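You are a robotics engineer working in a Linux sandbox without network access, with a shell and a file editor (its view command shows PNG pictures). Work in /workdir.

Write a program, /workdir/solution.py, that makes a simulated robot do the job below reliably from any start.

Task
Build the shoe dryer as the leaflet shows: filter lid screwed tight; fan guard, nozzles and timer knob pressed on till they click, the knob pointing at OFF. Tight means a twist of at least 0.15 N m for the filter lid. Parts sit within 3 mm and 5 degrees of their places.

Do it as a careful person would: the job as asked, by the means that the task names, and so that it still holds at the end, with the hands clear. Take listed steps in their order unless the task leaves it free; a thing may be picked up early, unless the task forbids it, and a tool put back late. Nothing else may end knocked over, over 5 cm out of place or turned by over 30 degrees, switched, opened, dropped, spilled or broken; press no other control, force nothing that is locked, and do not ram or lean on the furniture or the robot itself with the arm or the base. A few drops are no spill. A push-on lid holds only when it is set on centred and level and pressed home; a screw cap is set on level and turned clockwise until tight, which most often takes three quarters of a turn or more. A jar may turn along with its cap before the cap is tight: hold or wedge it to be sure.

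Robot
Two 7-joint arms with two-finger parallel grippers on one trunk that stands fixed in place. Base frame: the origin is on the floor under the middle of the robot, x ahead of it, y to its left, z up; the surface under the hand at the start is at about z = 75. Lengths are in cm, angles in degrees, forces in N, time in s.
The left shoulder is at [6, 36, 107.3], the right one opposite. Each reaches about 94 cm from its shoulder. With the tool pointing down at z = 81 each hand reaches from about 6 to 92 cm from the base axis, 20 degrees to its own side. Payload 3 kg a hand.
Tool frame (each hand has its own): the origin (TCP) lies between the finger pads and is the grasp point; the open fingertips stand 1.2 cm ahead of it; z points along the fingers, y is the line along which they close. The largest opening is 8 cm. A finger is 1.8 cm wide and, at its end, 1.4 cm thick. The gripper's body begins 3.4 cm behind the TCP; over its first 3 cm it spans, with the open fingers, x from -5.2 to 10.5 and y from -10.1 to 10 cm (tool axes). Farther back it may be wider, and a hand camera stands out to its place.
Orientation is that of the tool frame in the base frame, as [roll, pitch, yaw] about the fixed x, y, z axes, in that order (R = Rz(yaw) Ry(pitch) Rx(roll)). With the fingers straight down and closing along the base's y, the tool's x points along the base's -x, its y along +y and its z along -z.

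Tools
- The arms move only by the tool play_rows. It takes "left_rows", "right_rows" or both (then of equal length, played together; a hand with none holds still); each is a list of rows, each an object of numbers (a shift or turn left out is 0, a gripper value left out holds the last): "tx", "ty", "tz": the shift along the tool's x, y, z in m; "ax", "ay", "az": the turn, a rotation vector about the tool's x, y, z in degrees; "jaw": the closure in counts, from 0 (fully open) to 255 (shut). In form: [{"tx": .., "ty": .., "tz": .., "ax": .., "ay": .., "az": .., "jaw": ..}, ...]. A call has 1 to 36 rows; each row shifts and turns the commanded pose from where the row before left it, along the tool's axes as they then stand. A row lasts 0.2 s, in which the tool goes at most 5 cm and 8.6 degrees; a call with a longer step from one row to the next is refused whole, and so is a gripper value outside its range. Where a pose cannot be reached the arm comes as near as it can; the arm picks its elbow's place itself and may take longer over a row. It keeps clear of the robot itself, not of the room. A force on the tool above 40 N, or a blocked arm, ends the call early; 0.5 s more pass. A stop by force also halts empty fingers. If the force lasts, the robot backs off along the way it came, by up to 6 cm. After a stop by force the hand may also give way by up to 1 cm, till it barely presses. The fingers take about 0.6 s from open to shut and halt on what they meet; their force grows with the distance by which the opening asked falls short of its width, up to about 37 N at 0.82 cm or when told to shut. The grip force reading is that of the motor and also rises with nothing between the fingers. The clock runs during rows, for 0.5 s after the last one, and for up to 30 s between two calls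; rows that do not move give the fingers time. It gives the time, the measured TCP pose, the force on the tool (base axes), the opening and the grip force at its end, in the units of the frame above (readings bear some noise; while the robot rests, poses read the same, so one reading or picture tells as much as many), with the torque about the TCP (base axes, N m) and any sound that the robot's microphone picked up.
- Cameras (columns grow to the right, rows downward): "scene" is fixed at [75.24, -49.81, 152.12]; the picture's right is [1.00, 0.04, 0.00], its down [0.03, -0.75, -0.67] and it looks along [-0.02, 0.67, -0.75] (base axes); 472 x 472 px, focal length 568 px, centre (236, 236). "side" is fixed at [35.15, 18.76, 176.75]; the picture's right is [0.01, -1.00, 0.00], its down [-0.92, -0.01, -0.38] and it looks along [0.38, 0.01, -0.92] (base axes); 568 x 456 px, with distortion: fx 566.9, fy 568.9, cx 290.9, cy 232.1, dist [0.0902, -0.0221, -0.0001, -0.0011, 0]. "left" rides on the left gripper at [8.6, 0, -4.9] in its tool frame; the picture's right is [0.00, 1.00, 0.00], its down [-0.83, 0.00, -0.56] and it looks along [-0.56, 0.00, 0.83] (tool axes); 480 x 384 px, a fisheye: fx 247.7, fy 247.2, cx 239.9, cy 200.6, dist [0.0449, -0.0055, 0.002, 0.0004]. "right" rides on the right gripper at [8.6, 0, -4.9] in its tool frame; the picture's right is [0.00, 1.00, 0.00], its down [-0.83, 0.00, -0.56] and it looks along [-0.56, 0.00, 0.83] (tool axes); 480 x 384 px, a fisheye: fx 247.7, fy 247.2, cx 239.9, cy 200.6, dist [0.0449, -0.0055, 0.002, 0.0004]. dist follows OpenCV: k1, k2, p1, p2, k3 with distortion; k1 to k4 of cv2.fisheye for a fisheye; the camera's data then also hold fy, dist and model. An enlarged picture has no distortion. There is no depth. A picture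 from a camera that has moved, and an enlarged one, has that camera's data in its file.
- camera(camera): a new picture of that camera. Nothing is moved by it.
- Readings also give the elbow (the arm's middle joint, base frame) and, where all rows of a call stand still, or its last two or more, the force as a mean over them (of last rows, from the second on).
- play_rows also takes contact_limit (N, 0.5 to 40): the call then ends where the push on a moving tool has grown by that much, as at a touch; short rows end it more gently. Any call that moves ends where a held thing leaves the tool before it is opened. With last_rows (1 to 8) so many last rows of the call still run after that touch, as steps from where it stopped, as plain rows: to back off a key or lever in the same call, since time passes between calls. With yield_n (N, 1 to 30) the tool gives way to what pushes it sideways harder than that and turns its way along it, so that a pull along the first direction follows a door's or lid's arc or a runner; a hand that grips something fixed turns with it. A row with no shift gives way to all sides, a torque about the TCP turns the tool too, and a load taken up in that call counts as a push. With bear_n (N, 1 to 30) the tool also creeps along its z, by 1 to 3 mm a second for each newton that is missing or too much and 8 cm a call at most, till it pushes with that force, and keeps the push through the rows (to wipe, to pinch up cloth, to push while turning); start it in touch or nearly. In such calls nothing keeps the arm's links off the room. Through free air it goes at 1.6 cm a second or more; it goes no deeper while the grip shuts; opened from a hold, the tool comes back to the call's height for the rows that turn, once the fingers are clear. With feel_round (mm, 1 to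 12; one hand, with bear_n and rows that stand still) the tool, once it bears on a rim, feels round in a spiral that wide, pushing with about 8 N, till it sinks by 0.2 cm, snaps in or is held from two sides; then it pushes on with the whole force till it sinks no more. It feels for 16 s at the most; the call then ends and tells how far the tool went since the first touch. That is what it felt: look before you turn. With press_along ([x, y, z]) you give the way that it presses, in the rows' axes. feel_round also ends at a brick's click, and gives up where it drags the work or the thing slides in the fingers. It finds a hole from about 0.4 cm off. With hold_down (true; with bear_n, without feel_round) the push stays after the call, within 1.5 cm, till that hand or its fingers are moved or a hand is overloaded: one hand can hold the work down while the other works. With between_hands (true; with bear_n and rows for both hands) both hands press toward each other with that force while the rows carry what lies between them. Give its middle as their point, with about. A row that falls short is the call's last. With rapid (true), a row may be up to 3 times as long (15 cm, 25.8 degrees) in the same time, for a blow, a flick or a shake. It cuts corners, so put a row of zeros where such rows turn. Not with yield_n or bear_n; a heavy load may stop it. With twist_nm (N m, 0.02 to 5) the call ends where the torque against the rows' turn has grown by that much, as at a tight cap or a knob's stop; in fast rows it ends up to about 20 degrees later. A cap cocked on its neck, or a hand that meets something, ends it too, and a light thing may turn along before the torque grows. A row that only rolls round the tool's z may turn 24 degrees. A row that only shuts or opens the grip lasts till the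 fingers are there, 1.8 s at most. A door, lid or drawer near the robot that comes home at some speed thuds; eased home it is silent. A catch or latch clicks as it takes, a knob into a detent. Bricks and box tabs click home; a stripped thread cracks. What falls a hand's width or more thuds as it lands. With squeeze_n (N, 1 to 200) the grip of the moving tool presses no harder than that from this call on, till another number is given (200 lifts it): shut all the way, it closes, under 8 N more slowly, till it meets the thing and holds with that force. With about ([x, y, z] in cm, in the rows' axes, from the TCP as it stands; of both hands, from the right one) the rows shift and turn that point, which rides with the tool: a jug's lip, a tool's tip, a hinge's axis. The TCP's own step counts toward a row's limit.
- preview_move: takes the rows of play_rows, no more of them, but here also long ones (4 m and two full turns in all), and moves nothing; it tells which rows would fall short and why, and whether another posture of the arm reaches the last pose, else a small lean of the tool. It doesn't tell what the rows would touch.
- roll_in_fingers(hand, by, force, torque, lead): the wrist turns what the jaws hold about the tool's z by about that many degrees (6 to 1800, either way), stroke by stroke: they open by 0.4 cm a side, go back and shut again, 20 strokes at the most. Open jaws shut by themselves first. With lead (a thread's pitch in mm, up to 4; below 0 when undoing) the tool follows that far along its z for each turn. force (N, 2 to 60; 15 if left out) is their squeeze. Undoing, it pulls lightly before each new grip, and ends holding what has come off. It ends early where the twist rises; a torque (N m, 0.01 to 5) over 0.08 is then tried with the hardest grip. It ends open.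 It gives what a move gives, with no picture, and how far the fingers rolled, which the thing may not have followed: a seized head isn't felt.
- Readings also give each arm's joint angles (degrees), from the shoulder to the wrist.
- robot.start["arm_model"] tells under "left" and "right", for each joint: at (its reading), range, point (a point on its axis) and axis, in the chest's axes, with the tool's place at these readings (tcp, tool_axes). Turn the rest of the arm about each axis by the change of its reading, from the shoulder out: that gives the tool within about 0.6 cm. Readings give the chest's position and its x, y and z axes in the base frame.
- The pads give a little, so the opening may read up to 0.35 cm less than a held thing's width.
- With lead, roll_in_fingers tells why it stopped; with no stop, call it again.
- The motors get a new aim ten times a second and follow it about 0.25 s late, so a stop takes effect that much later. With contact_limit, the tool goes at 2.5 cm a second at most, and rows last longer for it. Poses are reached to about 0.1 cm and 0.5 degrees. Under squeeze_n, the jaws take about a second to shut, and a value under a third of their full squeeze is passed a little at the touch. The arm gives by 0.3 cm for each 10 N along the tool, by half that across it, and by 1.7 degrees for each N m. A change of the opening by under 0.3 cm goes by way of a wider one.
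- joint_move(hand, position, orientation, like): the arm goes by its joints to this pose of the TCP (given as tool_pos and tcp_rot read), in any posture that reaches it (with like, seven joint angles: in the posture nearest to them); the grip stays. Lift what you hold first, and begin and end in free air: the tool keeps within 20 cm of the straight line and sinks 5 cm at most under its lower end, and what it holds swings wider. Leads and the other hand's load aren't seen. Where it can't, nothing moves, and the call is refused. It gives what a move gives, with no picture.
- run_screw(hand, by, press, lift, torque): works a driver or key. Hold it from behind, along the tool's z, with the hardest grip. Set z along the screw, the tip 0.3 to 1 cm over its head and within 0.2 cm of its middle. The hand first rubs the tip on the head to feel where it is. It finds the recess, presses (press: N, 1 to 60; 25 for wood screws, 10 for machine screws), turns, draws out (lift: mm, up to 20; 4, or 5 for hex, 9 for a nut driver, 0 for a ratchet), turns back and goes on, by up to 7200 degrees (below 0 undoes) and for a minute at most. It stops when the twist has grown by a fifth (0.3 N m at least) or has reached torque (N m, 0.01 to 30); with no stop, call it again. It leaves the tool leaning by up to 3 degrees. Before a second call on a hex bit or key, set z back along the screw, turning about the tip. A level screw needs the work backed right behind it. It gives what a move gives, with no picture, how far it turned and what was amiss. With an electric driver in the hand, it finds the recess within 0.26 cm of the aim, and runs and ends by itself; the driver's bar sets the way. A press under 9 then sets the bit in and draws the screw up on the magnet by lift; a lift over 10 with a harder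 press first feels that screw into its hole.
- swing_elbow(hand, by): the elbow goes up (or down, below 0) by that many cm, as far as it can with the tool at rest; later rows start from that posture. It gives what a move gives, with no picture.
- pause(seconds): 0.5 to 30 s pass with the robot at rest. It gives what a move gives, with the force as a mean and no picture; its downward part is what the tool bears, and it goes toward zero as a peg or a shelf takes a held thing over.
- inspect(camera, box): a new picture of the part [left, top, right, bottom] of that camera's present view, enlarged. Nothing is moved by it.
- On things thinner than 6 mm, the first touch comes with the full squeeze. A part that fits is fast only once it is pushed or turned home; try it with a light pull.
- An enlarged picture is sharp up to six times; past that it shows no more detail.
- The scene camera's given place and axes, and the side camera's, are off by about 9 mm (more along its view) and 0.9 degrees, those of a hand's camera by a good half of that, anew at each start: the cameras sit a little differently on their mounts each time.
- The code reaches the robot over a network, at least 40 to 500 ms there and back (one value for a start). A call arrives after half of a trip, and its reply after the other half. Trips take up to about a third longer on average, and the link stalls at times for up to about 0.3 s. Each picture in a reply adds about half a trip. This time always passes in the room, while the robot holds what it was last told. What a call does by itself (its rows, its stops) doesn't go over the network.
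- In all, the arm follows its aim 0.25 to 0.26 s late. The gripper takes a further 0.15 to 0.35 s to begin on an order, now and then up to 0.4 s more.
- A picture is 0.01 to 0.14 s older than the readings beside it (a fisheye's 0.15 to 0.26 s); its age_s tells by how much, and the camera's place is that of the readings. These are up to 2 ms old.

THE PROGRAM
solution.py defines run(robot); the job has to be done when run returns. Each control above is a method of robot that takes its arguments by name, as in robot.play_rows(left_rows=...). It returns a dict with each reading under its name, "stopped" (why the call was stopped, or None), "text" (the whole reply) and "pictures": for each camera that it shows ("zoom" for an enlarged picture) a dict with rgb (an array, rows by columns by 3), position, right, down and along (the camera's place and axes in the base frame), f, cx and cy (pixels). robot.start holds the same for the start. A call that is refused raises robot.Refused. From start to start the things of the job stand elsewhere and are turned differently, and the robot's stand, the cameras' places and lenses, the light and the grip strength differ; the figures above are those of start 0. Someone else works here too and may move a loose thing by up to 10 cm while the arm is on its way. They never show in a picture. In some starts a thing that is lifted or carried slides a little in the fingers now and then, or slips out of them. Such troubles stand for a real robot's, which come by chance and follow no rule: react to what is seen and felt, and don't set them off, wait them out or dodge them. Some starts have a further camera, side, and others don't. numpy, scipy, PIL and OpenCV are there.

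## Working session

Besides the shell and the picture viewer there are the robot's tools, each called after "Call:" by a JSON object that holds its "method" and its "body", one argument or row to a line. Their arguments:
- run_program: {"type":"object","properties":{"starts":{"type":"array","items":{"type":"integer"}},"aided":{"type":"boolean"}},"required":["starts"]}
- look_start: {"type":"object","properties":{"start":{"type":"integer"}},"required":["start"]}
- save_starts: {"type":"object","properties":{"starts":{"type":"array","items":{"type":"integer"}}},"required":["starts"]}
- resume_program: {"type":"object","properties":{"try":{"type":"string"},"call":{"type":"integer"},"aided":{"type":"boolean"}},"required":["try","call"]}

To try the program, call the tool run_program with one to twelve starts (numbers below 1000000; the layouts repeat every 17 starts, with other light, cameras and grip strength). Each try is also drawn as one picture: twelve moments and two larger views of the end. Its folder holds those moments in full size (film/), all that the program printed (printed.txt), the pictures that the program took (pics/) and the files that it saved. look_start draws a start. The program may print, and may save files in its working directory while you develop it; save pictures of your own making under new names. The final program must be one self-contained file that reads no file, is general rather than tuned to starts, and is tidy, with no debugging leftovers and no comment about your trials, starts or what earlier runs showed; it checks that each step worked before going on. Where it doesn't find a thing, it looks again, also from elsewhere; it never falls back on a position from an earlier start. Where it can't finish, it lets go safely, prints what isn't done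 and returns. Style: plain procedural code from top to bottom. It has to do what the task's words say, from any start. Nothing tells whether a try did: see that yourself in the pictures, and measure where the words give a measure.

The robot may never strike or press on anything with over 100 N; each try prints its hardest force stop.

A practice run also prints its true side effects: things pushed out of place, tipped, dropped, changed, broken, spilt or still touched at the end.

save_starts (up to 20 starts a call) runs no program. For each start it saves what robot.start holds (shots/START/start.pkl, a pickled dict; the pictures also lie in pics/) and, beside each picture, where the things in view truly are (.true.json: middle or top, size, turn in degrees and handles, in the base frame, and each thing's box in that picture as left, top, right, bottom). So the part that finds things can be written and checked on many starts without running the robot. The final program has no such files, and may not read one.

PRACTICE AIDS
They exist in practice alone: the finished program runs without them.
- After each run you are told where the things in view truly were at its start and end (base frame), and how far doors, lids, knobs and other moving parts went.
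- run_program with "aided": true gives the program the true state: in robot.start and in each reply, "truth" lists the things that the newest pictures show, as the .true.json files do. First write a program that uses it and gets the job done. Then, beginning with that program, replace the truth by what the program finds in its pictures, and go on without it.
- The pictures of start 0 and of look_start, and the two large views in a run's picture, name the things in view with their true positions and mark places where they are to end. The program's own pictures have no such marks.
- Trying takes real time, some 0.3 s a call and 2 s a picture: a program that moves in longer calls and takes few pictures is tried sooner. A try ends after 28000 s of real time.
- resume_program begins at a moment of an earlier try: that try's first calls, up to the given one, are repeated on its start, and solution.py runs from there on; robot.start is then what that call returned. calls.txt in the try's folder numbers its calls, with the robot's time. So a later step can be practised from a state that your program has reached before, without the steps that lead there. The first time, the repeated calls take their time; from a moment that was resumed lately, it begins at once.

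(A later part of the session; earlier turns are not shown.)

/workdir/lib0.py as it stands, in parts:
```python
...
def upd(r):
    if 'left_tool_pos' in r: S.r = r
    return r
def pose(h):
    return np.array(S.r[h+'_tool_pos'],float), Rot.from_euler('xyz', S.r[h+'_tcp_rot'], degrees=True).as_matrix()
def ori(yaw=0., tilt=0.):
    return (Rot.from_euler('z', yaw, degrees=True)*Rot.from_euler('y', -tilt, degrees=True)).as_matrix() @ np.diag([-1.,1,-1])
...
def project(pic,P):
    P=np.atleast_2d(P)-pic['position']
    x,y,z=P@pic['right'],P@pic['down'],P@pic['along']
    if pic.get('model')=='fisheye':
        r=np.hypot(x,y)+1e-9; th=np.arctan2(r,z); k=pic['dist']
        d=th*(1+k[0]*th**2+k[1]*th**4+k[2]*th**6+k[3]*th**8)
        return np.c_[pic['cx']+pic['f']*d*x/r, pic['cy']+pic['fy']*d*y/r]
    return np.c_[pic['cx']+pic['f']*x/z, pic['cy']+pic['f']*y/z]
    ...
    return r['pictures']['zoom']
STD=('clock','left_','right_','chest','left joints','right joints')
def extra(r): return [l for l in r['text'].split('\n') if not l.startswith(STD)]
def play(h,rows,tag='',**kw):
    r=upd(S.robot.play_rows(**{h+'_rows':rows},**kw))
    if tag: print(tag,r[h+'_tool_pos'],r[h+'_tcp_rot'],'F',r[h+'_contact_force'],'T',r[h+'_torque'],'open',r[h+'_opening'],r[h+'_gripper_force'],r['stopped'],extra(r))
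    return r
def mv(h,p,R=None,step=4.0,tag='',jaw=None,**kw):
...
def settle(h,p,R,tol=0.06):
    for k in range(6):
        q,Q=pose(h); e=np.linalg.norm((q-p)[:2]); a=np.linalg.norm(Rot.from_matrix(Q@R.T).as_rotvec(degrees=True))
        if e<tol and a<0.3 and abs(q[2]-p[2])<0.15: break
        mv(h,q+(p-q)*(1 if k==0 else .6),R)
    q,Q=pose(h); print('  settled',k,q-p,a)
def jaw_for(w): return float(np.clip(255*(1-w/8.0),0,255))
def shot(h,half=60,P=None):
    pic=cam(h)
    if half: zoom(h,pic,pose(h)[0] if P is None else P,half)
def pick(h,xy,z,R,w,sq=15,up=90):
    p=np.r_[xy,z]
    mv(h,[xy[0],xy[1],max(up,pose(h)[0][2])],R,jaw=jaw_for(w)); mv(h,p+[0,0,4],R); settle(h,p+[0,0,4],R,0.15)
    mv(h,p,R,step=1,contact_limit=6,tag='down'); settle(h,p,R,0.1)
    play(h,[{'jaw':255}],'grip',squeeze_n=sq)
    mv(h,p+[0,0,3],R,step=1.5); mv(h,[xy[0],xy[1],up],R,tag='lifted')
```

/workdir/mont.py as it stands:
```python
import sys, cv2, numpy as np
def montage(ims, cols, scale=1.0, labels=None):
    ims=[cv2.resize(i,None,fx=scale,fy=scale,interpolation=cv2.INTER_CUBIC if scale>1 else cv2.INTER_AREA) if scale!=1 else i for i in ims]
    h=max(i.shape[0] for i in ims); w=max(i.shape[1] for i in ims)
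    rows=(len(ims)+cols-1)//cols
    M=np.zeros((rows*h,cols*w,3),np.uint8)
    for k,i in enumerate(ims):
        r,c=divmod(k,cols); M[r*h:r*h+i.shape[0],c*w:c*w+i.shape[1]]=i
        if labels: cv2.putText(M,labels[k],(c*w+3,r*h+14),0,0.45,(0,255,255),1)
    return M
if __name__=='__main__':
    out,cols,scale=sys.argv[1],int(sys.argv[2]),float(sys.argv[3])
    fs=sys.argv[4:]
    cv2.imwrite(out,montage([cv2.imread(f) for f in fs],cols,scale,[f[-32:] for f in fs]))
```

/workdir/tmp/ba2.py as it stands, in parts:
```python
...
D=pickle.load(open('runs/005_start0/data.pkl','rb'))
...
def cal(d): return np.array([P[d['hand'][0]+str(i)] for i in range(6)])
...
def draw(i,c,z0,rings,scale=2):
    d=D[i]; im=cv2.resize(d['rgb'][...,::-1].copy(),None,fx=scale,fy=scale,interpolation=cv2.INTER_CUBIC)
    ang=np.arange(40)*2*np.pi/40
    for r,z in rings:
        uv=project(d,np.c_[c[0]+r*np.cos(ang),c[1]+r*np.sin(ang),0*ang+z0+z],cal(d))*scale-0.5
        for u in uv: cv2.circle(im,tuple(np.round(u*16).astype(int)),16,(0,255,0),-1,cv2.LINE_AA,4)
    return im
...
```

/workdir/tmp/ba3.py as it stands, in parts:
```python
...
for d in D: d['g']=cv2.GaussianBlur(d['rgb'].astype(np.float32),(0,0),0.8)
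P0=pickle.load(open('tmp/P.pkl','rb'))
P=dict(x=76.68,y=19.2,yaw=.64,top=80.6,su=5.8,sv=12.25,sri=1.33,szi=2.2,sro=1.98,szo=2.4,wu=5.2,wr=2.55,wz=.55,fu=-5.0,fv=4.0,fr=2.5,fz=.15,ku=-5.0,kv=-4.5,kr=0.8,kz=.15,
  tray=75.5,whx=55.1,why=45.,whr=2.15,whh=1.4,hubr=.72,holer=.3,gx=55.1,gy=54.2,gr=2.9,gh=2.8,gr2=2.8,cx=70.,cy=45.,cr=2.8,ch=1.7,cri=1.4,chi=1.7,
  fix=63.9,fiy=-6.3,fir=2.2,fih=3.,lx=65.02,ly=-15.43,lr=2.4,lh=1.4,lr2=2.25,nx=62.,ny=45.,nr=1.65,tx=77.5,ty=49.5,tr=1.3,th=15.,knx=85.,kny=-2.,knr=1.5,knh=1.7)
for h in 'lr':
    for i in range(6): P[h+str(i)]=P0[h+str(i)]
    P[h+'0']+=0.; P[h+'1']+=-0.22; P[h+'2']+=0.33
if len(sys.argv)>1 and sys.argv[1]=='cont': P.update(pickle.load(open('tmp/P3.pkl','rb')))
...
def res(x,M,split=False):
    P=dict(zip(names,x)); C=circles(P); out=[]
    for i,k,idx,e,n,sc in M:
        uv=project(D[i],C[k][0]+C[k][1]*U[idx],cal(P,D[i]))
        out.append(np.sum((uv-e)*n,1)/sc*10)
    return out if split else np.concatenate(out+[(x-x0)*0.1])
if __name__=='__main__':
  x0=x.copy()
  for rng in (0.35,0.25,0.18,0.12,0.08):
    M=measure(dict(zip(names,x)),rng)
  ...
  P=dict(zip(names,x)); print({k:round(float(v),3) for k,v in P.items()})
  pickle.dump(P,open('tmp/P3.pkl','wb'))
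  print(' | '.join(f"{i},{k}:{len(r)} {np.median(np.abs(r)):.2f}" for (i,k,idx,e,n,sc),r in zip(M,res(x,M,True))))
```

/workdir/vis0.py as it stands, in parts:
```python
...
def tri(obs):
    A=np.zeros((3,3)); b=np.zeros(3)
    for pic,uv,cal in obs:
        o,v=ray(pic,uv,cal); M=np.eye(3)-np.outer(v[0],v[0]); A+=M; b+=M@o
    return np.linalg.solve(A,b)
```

View /workdir/tmp/a.png

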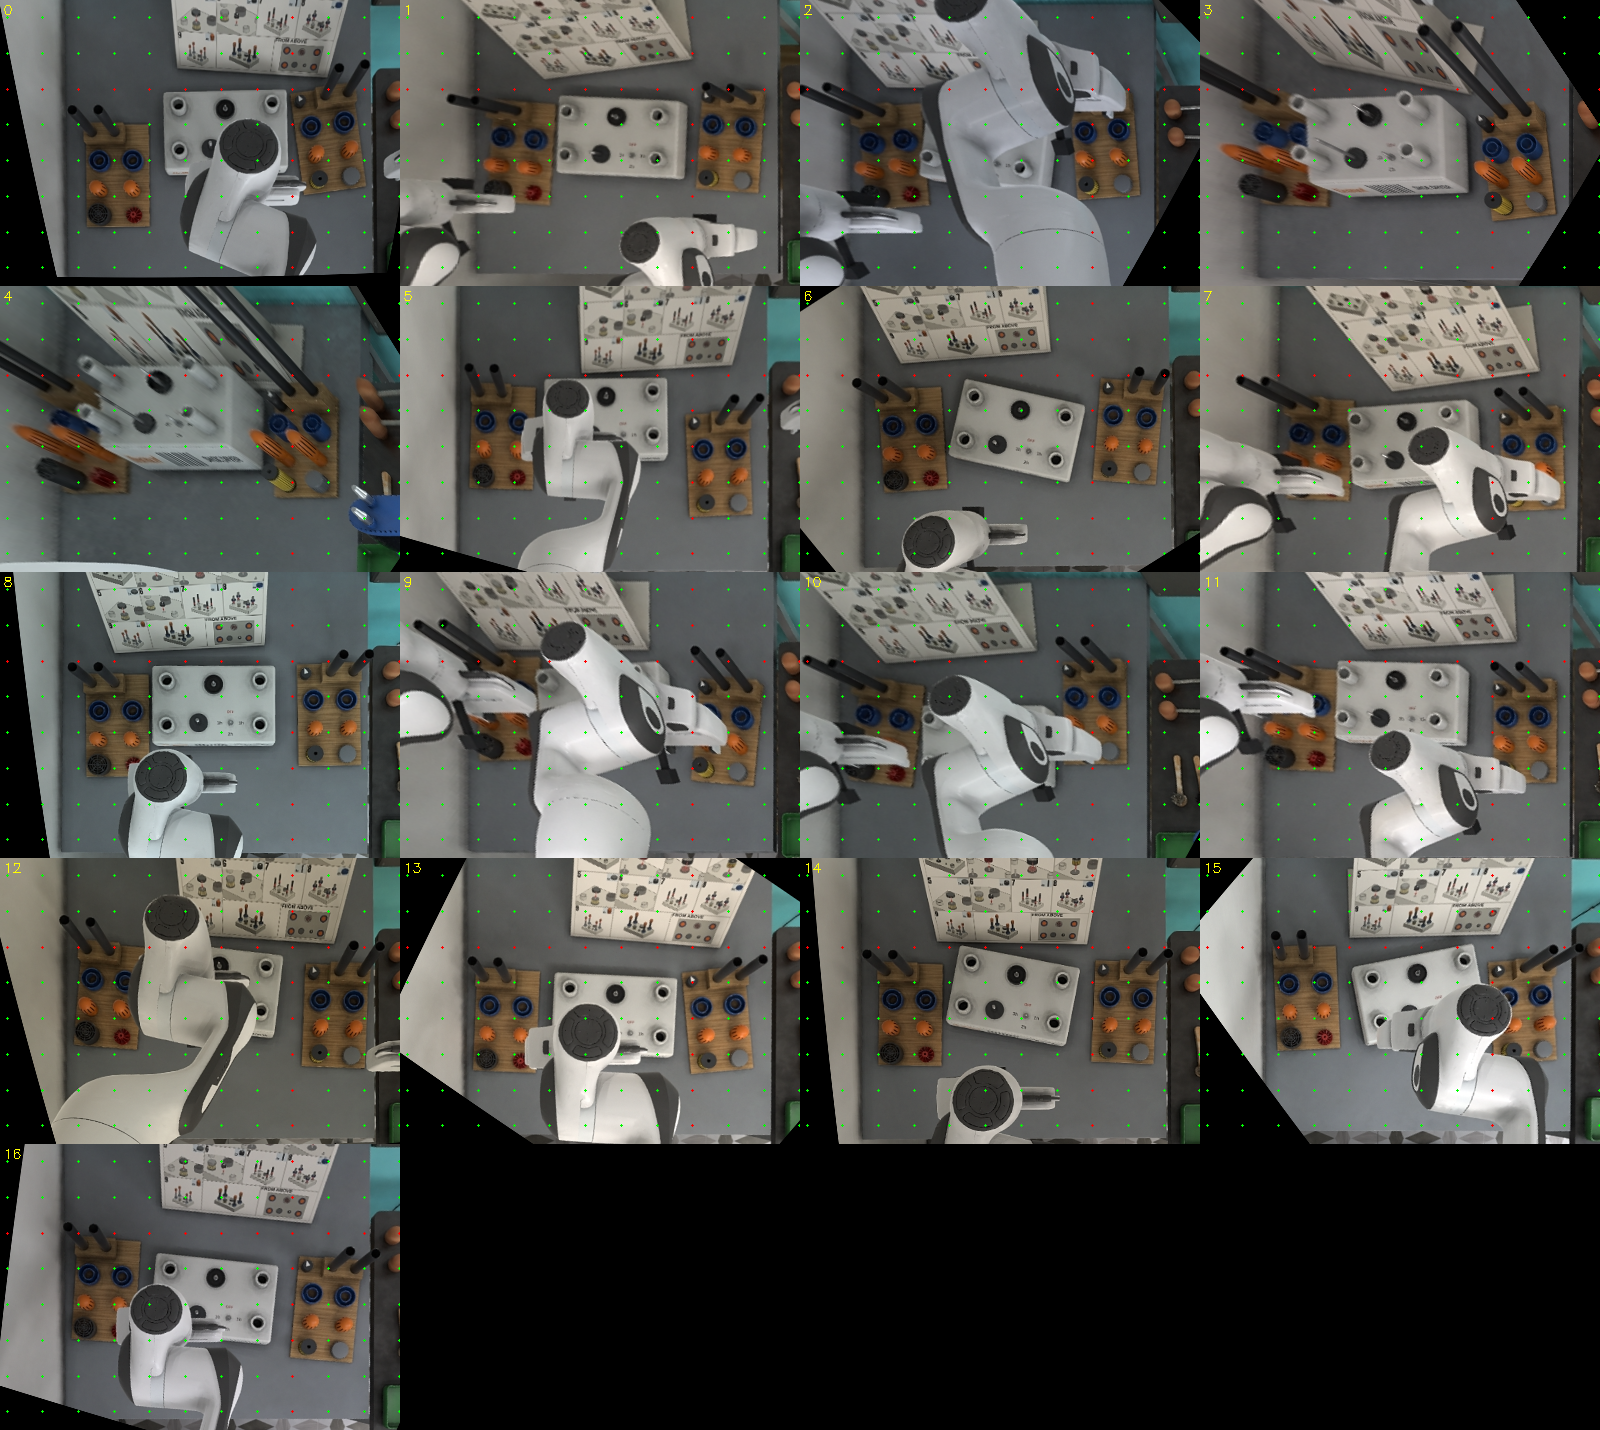

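```bash
cd /workdir; python3 - <<'EOF'
import re
s=open('tmp/ba3.py').read()
s=s.replace("np.concatenate(out+[(x-x0)*0.1])","np.concatenate(out+[(x-x0)*0.1]+[np.full(300,(P['tray']-75.5)*3),np.full(300,(P['top']-80.6)*3)])")
s=s.replace("knx=85.,kny=-2.,knr=1.5,knh=1.7","knx=84.7,kny=-1.8,knr=1.4,knh=2.0").replace("fz=.15","fz=.3")
s=s.replace("P[h+'0']+=0.; P[h+'1']+=-0.22; P[h+'2']+=0.33","pass\nP3=pickle.load(open('tmp/P3.pkl','rb'))\nfor h in 'lr':\n    for i in range(6): P[h+str(i)]=P3[h+str(i)]\n    P[h+'1']+=-0.13; P[h+'2']+=0.19")
s=s.replace("open('tmp/P3.pkl','wb')","open('tmp/P4.pkl','wb')").replace("(0.35,0.25,0.18,0.12,0.08)","(0.25,0.18,0.12,0.08)")
open('tmp/ba4.py','w').write(s)
EOF
python3 tmp/ba4.py; sed -i 's/tmp\/P.pkl/tmp\/P4.pkl/' tmp/ba2.py; cat > tmp/ov.py <<'EOF'
import sys; sys.path.insert(0,'/workdir/tmp')
from ba2 import *
S=1.1; k=[P['knx'],P['kny']]; kr=[(P['knr'],0),(P['knr'],P['knh'])]
ims=[draw(52,k,75.5,kr,S),draw(65,k,75.5,kr,S),draw(69,k,75.5,kr,S),
 draw(46,[62,45],75.5,[(1.75,0),(1.75,1.4),(1.97,2.3),(1.97,3.6),(1.65,4.6),(.8,5.4)],S),
 draw(39,[62,45],75.5,[(1.75,0),(1.75,1.4),(1.97,2.3),(1.97,3.6),(1.65,4.6),(.8,5.4)],S),
 draw(40,[70.03,45],75.5,[(2.8,0),(2.8,1.7),(1.4,1.7)],S),
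 draw(35,[77.5,49.55],75.5,[(1.3,15),(1.1,15),(1.3,11)],S),
 draw(45,[55.1,54.2],75.5,[(2.9,0),(2.9,2.8),(.4,2.8)],S),
 draw(74,[63.89,-6.28],75.5,[(2.2,0),(2.2,3),(.55,3)],S)]
cv2.imwrite('tmp/a.png',montage(ims,3,1))
EOF
python3 tmp/ov.py
```

```text
0.25 2317 0.07087699156134797
0.18 2315 0.061289054544093
0.12 2309 0.053978063301696036
0.08 2303 0.043531332461770225
{'x': 76.667, 'y': 19.184, 'yaw': 0.534, 'top': 80.598, 'su': 5.803, 'sv': 12.215, 'sri': 1.334, 'szi': 2.262, 'sro': 1.98, 'szo': 2.4, 'wu': 5.19, 'wr': 2.538, 'wz': 0.573, 'fu': -4.998, 'fv': 3.989, 'fr': 2.499, 'fz': 0.283, 'ku': -5.0, 'kv': -4.517, 'kr': 0.784, 'kz': 0.188, 'tray': 75.502, 'whx': 55.143, 'why': 44.998, 'whr': 2.16, 'whh': 1.378, 'hubr': 0.72, 'holer': 0.333, 'gx': 55.134, 'gy': 54.402, 'gr': 3.074, 'gh': 2.482, 'gr2': 2.923, 'cx': 70.079, 'cy': 44.98, 'cr': 2.809, 'ch': 1.567, 'cri': 1.4, 'chi': 1.7, 'fix': 63.883, 'fiy': -6.278, 'fir': 2.167, 'fih': 3.01, 'lx': 65.006, 'ly': -15.388, 'lr': 2.369, 'lh': 1.533, 'lr2': 2.253, 'nx': 62.061, 'ny': 45.032, 'nr': 1.775, 'tx': 77.511, 'ty': 49.545, 'tr': 1.191, 'th': 15.007, 'knx': 84.559, 'kny': -1.824, 'knr': 1.144, 'knh': 2.678, 'l0': 0.051, 'l1': 0.335, 'l2': 0.472, 'l3': 0.176, 'l4': 0.037, 'l5': 0.139, 'r0': -0.081, 'r1': -0.063, 'r2': 0.681, 'r3': -0.345, 'r4': -0.366, 'r5': -0.214}
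1,5:16 0.06 | 1,6:23 0.13 | 2,4:39 0.09 | 3,7:16 0.07 | 3,8:23 0.16 | 4,0:24 0.18 | 5,1:48 0.05 | 7,3:48 0.10 | 9,5:16 0.08 | 9,6:22 0.11 | 10,4:35 0.05 | 11,7:15 0.07 | 11,8:23 0.07 | 12,0:24 0.03 | 14,2:48 0.06 | 14,13:14 0.32 | 16,5:15 0.06 | 16,6:23 0.10 | 17,7:17 0.06 | 17,8:22 0.35 | 18,1:24 0.17 | 18,21:12 0.27 | 18,22:12 0.15 | 19,3:48 0.08 | 21,7:18 0.40 | 21,8:20 0.32 | 22,3:48 0.32 | 24,5:18 0.08 | 24,6:21 0.07 | 25,4:22 0.13 | 25,6:8 0.04 | 26,7:18 0.16 | 26,8:14 0.07 | 32,19:12 0.08 | 33,13:15 0.08 | 33,14:23 0.05 | 35,20:20 0.01 | 37,9:15 0.06 | 37,10:48 0.04 | 38,11:16 0.14 | 38,12:22 0.10 | 39,19:16 0.15 | 40,13:16 0.04 | 40,14:23 0.19 | 44,9:17 0.50 | 44,10:48 0.06 | 44,19:18 0.19 | 45,11:17 0.24 | 45,12:18 0.30 | 46,13:8 0.41 | 46,14:8 0.18 | 46,19:18 0.15 | 47,13:8 0.31 | 47,14:8 0.26 | 47,19:13 0.15 | 48,14:8 0.28 | 50,16:23 0.08 | 52,21:8 0.23 | 52,22:10 0.22 | 54,6:21 0.04 | 56,3:48 0.03 | 59,5:17 0.16 | 59,6:21 0.09 | 60,4:42 0.08 | 61,3:48 0.05 | 63,15:10 0.40 | 63,16:27 0.11 | 64,17:17 0.16 | 64,18:22 0.28 | 65,22:6 0.17 | 69,22:6 0.46 | 74,15:18 0.10 | 74,16:21 0.03 | 75,17:17 0.54 | 75,18:21 0.04 | 76,16:20 0.06
```

View /workdir/tmp/a.png

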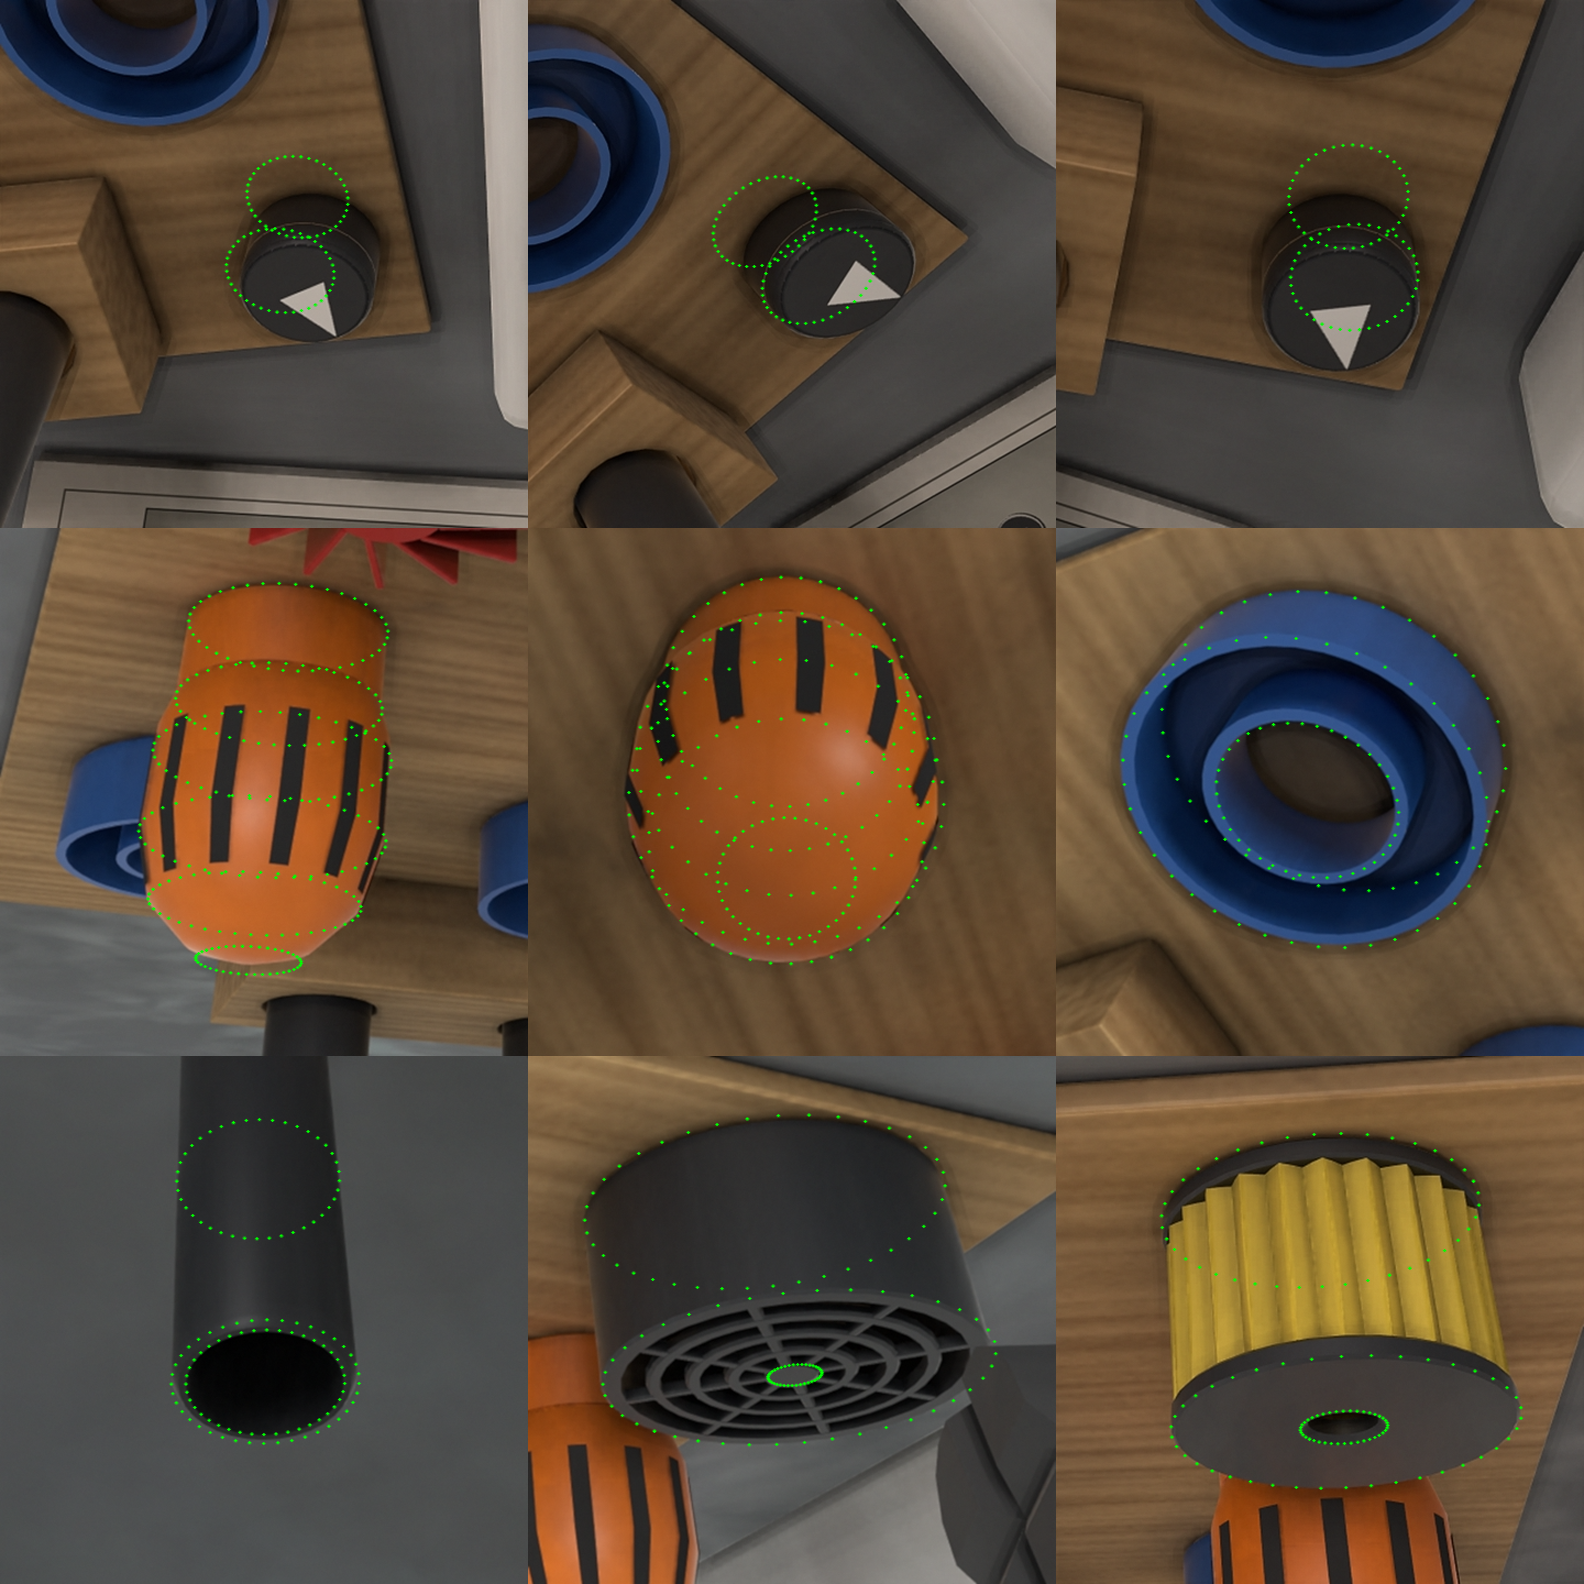

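```bash
cd /workdir; cat > tmp/ov.py <<'EOF'
import sys; sys.path.insert(0,'/workdir/tmp')
from ba2 import *
pts={52:[(335,335),(280,299),(324,282)],65:[(373,296),(300,304),(328,261)],69:[(291,369),(254,311),(314,305)]}
for j in range(3): print(tri([(D[i],np.array(pts[i][j])/1.1+.45,cal(D[i])) for i in pts]))
S=1.1; k=[85.35,-1.7]; kr=[(1.45,0),(1.45,1.7),(1.4,1.8)]
ims=[draw(i,k,75.5,kr,S) for i in (52,65,69)]
im=[cv2.resize(D[i]['rgb'][...,::-1],None,fx=1.1,fy=1.1) for i in (49,68,31)]
cv2.imwrite('tmp/a.png',montage(ims+im,3,1))
EOF
python3 tmp/ov.py
```

```text
[87.035 -0.911 77.416]
[86.031 -2.072 77.357]
[85.525 -1.061 77.363]
```

View /workdir/tmp/a.png

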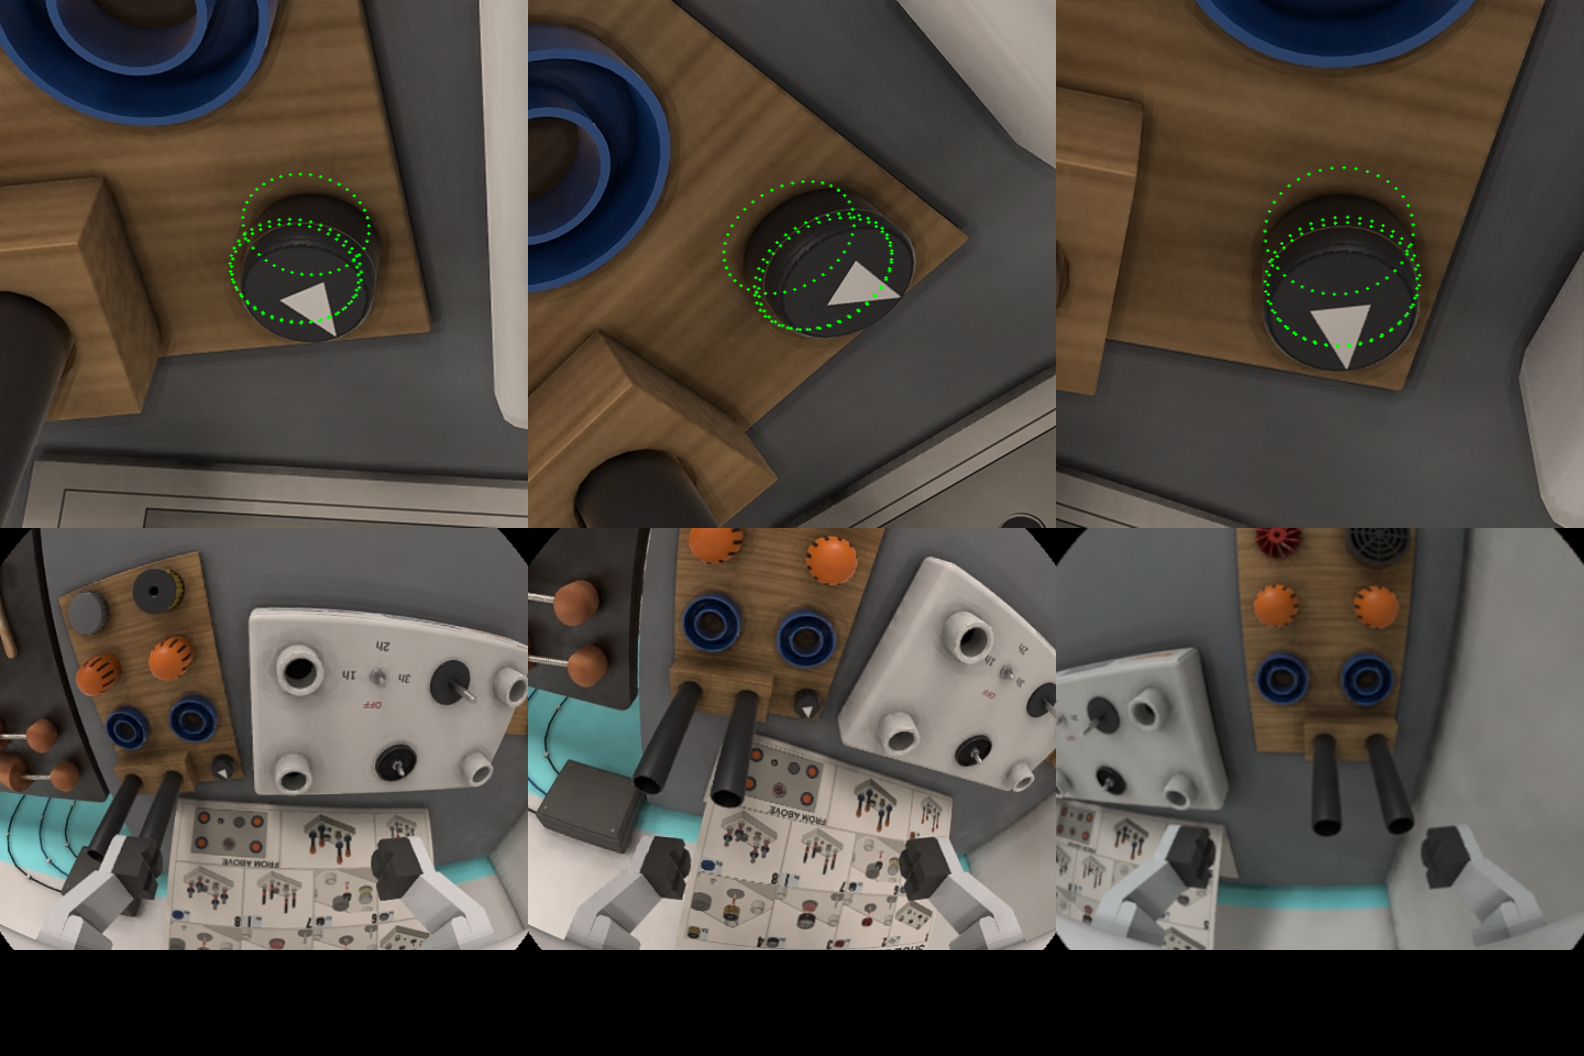

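```bash
cd /workdir; cat > tmp/ov.py <<'EOF'
import sys; sys.path.insert(0,'/workdir/tmp')
from ba2 import *
def rect(i,z,xr,yr,res):
    xs=np.arange(xr[1],xr[0],-res); ys=np.arange(yr[1],yr[0],-res)
    X,Y=np.meshgrid(xs,ys,indexing='ij')
    uv=project(D[i],np.c_[X.ravel(),Y.ravel(),np.full(X.size,z)],cal(D[i])).reshape(*X.shape,2).astype(np.float32)-.5
    return cv2.remap(D[i]['rgb'][...,::-1].copy(),uv[...,0],uv[...,1],cv2.INTER_CUBIC)
ims=[rect(i,75,(50,100),(25,75),.1) for i in (31,36,8)]+[rect(i,75,(60,110),(-20,30),.1) for i in (0,68,62)]
cv2.imwrite('tmp/a.png',montage(ims,3,1))
# leaflet: plane sweep between two views
best=[]
for lean in range(10,56,3):
  for x0 in np.arange(88,96,.25):
   for yaw in (-4,-3,-2,-1,0,1):
    s,t=np.meshgrid(np.arange(2,16,.15),np.arange(-5,25,.15))
    X=np.c_[(x0+s*np.sin(np.radians(lean))-t*np.sin(np.radians(yaw))).ravel(),t.ravel(),(75+s*np.cos(np.radians(lean))).ravel()]
    v=[]
    for i in (0,49,68):
        uv=project(D[i],X,cal(D[i])); g=map_coordinates(D[i]['rgb'][...,1].astype(float),[uv[:,1]-.5,uv[:,0]-.5],order=1); v.append(g)
    C=np.corrcoef(v); best.append((C[0,1]+C[1,2]+C[0,2],lean,x0,yaw))
print(sorted(best)[-3:])
EOF
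python3 tmp/ov.py
```

```text
[(np.float64(2.0167750407480947), 55, np.float64(88.25), -4), (np.float64(2.022433503305612), 55, np.float64(88.75), -4), (np.float64(2.0252464044656335), 55, np.float64(88.5), -4)]
```

View /workdir/tmp/a.png

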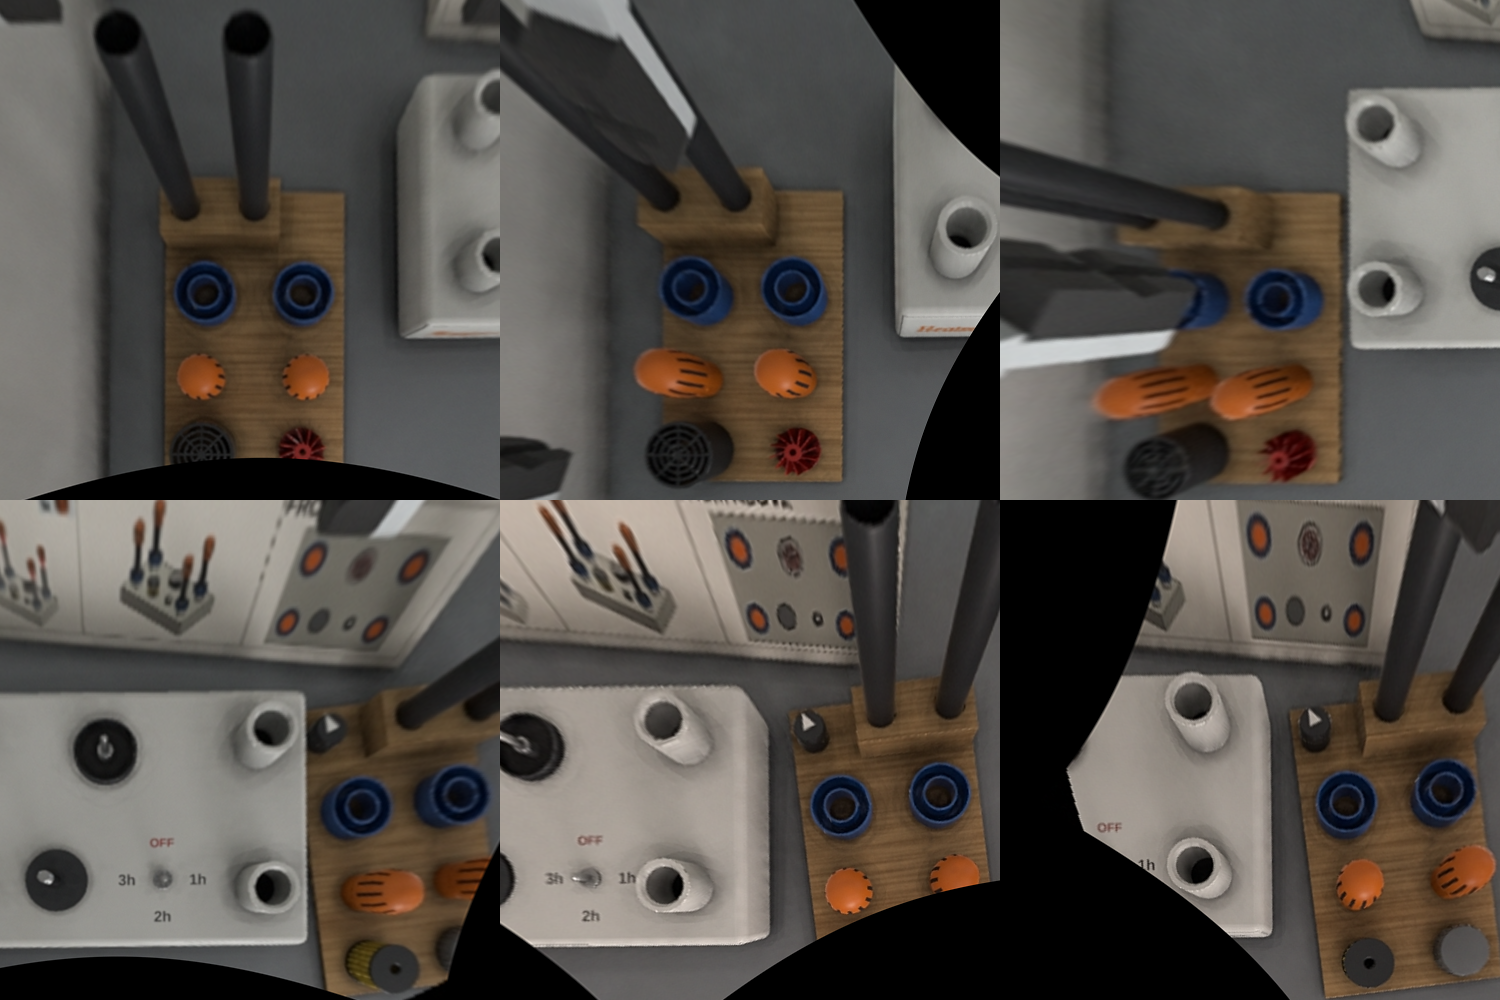

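```bash
cd /workdir; sed -i 's/range(10,56,3)/range(10,56,2)/; s/np.arange(88,96,.25)/np.arange(93.4,95,.2)/; s/(-4,-3,-2,-1,0,1)/(-4,-4.5,-5,-5.5)/; s/np.arange(2,16,.15)/np.arange(2,12,.15)/; s/np.arange(-5,25,.15)/np.arange(3,22,.15)/' tmp/ov.py; python3 tmp/ov.py
python3 - <<'EOF'
s=open('lib0.py').read()
s=s.replace("STD=('clock',","STD=('stop','clock',").replace("r['stopped'],extra(r)","(r['stopped'] or '')[:70],extra(r),r['clock']")
open('lib0.py','w').write(s)
EOF
cat > e5.py <<'EOF'
def bear(h,f,tag,n=4,**kw):
    R=pose(h)[1]
    return play(h,[{}]*n,tag,bear_n=f,press_along=[float(v) for v in R.T@[0,0,-1]],**kw)
def run(robot):
    S.robot=robot; S.r=robot.start; h='left'
    c,s=np.cos(np.radians(.55)),np.sin(np.radians(.55))
    W=lambda u,v: np.array([76.667+c*u-s*v,19.185+s*u+c*v])
    for k in range(2):
        r=upd(robot.roll_in_fingers(hand=h,by=1800,force=20,torque=0.25,lead=1.25)); print('roll',r[h+'_tool_pos'],r[h+'_tcp_rot'],r[h+'_opening'],extra(r),r['stopped'],r['clock'],[k for k in r if not k.startswith(('left_','right_'))])
        if 'twist' in r['text'] or 'tight' in r['text']: break
    play(h,[{'jaw':255}],'grip',squeeze_n=200); play(h,[{}]*3,'rest')
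    for k in range(3): play(h,[{'az':3}]*5,'turn',twist_nm=0.25)
    play(h,[{'jaw':jaw_for(6.5)}],'open'); p,R=pose(h); mv(h,p+[0,0,8],R); shot(h,40,np.r_[p[:2],85])
    pick(h,[55.9,52.2],77.6,ori(0,0),7.8,sq=30); shot(h,80)
    R=ori(-12,0); w=W(5.2,0)
    mv(h,np.r_[w,90],R); mv(h,np.r_[w,85.5],R); settle(h,np.r_[w,85.5],R)
    mv(h,np.r_[w,82],R,step=.3,contact_limit=4,tag='guard touch')
    for f in (8,14,20,28): bear(h,f,'bear%d'%f,yield_n=3)
    play(h,[{'jaw':0}],'open'); mv(h,np.r_[w,92],R); shot(h,40,np.r_[w,82])
    # tube
    mv(h,[72,40,96],ori(10,0))
    pick(h,[77.52,49.6],88.3,ori(10,0),5.0,sq=30,up=99); shot(h,80)
    w=W(5.8,12.2); R=ori(-3,0)
    mv(h,np.r_[w,99],R); mv(h,np.r_[w,96.4],R); settle(h,np.r_[w,96.4],R); shot(h,50,np.r_[w,83])
    mv(h,np.r_[w,92.5],R,step=.3,contact_limit=4,tag='tube in')
    bear(h,8,'bear',yield_n=2); bear(h,16,'bear',yield_n=2)
    play(h,[{'jaw':jaw_for(5)}],'open'); mv(h,np.r_[w,103],R); shot(h,40,np.r_[w,95.8])
    mv(h,[66,42,103],R)
    pick(h,[70.05,45],76.95,ori(5,0),7.4,sq=20,up=90); shot(h,80)
    mv(h,[70,45,101],R); mv(h,np.r_[w,101],R); shot(h,60,np.r_[w,96]); mv(h,np.r_[w,97.8],R); settle(h,np.r_[w,97.8],R)
    mv(h,np.r_[w,92.8],R,step=.5,contact_limit=4,tag='collar on')
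    play(h,[{'jaw':0},{},{}],'open'); mv(h,np.r_[w,103],R); shot(h,40,np.r_[w,84])
    mv(h,[62,45,103],R)
    pick(h,[62.05,45.02],78.5,ori(5,0),6,sq=30,up=103); shot(h,80)
    mv(h,np.r_[w,103],R); mv(h,np.r_[w,99.4],R); settle(h,np.r_[w,99.4],R)
    mv(h,np.r_[w,95],R,step=.3,contact_limit=4,tag='nozzle touch')
    for f in (8,14,20,28): bear(h,f,'bear%d'%f,yield_n=3)
    play(h,[{'jaw':jaw_for(6)}],'open'); mv(h,np.r_[w,105],R); shot(h,50,np.r_[w,97])
    mv(h,[50,45,105],ori(0,0)); mv(h,[50,53,92],ori(0,0)); mv(h,[50,59,92],ori(0,0),step=.3,contact_limit=3,tag='wall'); mv(h,[50,45,100],ori(0,0))
EOF
cat lib0.py e5.py > solution.py
```

```text
[(np.float64(2.489993303312959), 28, np.float64(93.4), -5), (np.float64(2.5038723433112273), 30, np.float64(93.4), -4.5), (np.float64(2.515171589636827), 30, np.float64(93.4), -4)]
```

Call:
{"method": "resume_program", "body": {
  "try": "runs/006_start0",
  "call": 122,
  "aided": true
}}

```text
start 0: the program ran to its end; ended at 447 s after 126 calls; force stops 3, the hardest at 48 N; side effects: none; picture: runs/007_start0/film.png
truly, at the start (base frame, cm): dryer base middle [76.6, 19.2, 80.0], turned -89.0 degrees; air tube middle [77.5, 49.5, 83.0], turned -90.0 degrees; drip collar middle [70.0, 54.2, 76.3], turned -90.0 degrees; air tube middle [86.7, -8.1, 83.0], turned -83.0 degrees; drip collar middle [78.7, -4.4, 76.3], turned -83.0 degrees; air tube middle [77.5, 55.7, 83.0], turned -90.0 degrees; drip collar middle [70.0, 45.0, 76.3], turned -90.0 degrees; air tube middle [87.5, -14.2, 83.0], turned -83.0 degrees; drip collar middle [79.8, -13.6, 76.3], turned -83.0 degrees; fan wheel middle [55.1, 45.0, 76.2], turned -90.0 degrees; air filter middle [63.9, -6.3, 77.0], turned -83.0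 degrees; nozzle middle [62.0, 54.2, 78.2], turned -90.0 degrees; nozzle middle [70.7, -5.4, 78.2], turned -83.0 degrees; nozzle middle [62.0, 45.0, 78.2], turned -90.0 degrees; nozzle middle [71.9, -14.6, 78.2], turned -83.0 degrees; fan guard middle [55.1, 54.2, 76.9], turned -90.0 degrees
truly, at the end (base frame, cm): dryer base middle [76.6, 19.2, 80.0], turned -89.0 degrees; air tube middle [82.3, 31.5, 88.1], turned -104.0 degrees; drip collar middle [70.1, 54.2, 76.3], turned -90.0 degrees; air tube middle [86.7, -8.1, 83.0], turned -83.0 degrees; drip collar middle [78.7, -4.4, 76.3], turned -83.0 degrees; air tube middle [77.6, 55.8, 83.0], turned -90.0 degrees; drip collar middle [82.3, 31.4, 83.9], turned -99.0 degrees; air tube middle [87.5, -14.2, 83.0], turned -83.0 degrees; drip collar middle [79.8, -13.6, 76.3], turned -83.0 degrees; fan wheel middle [81.9, 19.2, 82.0], turned -102.0 degrees; air filter middle [71.7, 23.1, 82.4], turned -64.0 degrees; nozzle middle [62.1, 54.2, 78.2], turned -90.0 degrees; nozzle middle [70.7, -5.4, 78.2], turned -83.0 degrees; nozzle middle [82.5, 31.4, 97.0], turned -100.0 degrees; nozzle middle [71.9, -14.6, 78.2], turned -83.0 degrees; fan guard middle [81.8, 19.2, 82.0], turned -102.0 degrees
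 94.69] [-179.6, -0.2, 176.9] F [0.6, -0.6, -0.7] T [-0.05, 0.05, 0.01] open 2.52 28.0  [] 350.7
bear [82.5, 31.5, 93.28] [-179.7, 0.0, 176.9] F [-4.4, -0.3, 13.2] T [0.02, 0.2, -0.03] open 2.52 27.3  [] 352.4
open [82.49, 31.49, 93.18] [-179.7, -0.1, 176.9] F [0.0, 0.4, 0.2] T [-0.04, 0.04, 0.01] open 5.02 0.1  [] 354.5
  settled 2 [-0.05 -0.01 -0.01] 0.2998835205649797
down [69.92, 45.24, 76.92] [179.9, -0.3, -175.2] F [0.0, 0.9, 0.7] T [0.01, -0.01, 0.03] open 7.4 0.1  [] 369.1
  settled 5 [-0.06  0.04  0.06] 0.10000000000000003
grip [70.01, 45.02, 76.96] [-179.7, 0.1, -175.1] F [-0.6, 2.7, 3.3] T [-0.48, -0.01, -0.04] open 5.55 18.3  [] 377.2
lifted [70.14, 45.05, 89.83] [179.8, -0.1, -175.1] F [0.0, 0.7, 0.4] T [0.0, 0.02, -0.02] open 5.55 18.0  [] 380.0
  settled 1 [-0.03  0.03 -0.08] 0.24502017006510757
collar on [82.36, 31.45, 92.73] [179.7, -0.2, 177.1] F [0.1, 0.1, -0.1] T [-0.04, 0.03, 0.0] open 5.55 18.3  [] 391.2
open [82.37, 31.49, 92.74] [179.7, -0.2, 177.1] F [-0.2, 0.1, -0.4] T [0.02, -0.01, 0.02] open 8.0 0.0  [] 393.1
  settled 0 [ 0.11 -0.01 -0.02] 0.14142134726242872
down [61.92, 44.88, 78.61] [-179.9, 0.0, -174.9] F [0.3, -0.5, 0.1] T [-0.01, 0.0, 0.03] open 5.99 0.1  [] 404.4
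  settled 5 [0.   0.01 0.01] 0.1732554347692592
grip [62.07, 44.95, 78.5] [179.6, 0.5, -175.3] F [-0.3, -0.1, 1.0] T [0.01, 0.0, 0.02] open 3.81 28.5  [] 413.3
lifted [62.17, 45.06, 103.38] [-179.9, -0.2, -174.8] F [-0.5, 0.5, -0.6] T [0.01, 0.0, 0.0] open 3.81 28.1  [] 417.1
  settled 0 [ 0.04  0.03 -0.08] 0.1414213472624282
nozzle touch [82.6, 31.32, 98.6] [180.0, 0.0, 177.1] F [-0.5, 0.5, 0.3] T [0.02, 0.06, 0.0] open 3.81 28.3 stopped in row 5 (left hand): the force on the tool changed by as much [] 425.2
bear8 [82.59, 31.33, 98.57] [179.9, 0.1, 177.1] F [-0.8, 0.7, 7.3] T [0.06, 0.11, 0.03] open 3.81 28.2  [] 427.1
bear14 [82.62, 31.35, 98.55] [179.8, 0.2, 177.1] F [-1.3, 0.0, 13.7] T [0.1, 0.16, -0.03] open 3.81 29.1  [] 428.8
bear20 [82.61, 31.4, 97.54] [180.0, 0.4, 177.1] F [0.3, 0.1, 7.0] T [0.0, -0.01, -0.03] open 3.81 28.7  [] 430.5
bear28 [82.83, 31.37, 97.18] [-179.9, 1.3, 177.1] F [0.9, -0.4, 24.4] T [-0.03, -0.13, 0.0] open 3.81 28.1  ['heard: snap'] 432.3
open [82.9, 31.37, 97.23] [-179.9, 1.4, 177.1] F [0.2, 0.2, -0.2] T [0.01, 0.01, 0.02] open 6.03 0.3  [] 434.9
wall [50.09, 54.95, 92.34] [180.0, -0.2, -180.0] F [0.8, -1.6, -0.8] T [-0.02, -0.02, 0.0] open 6.03 0.1 stopped in row 9 (left hand): the force on the tool changed by as much [] 444.6
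```

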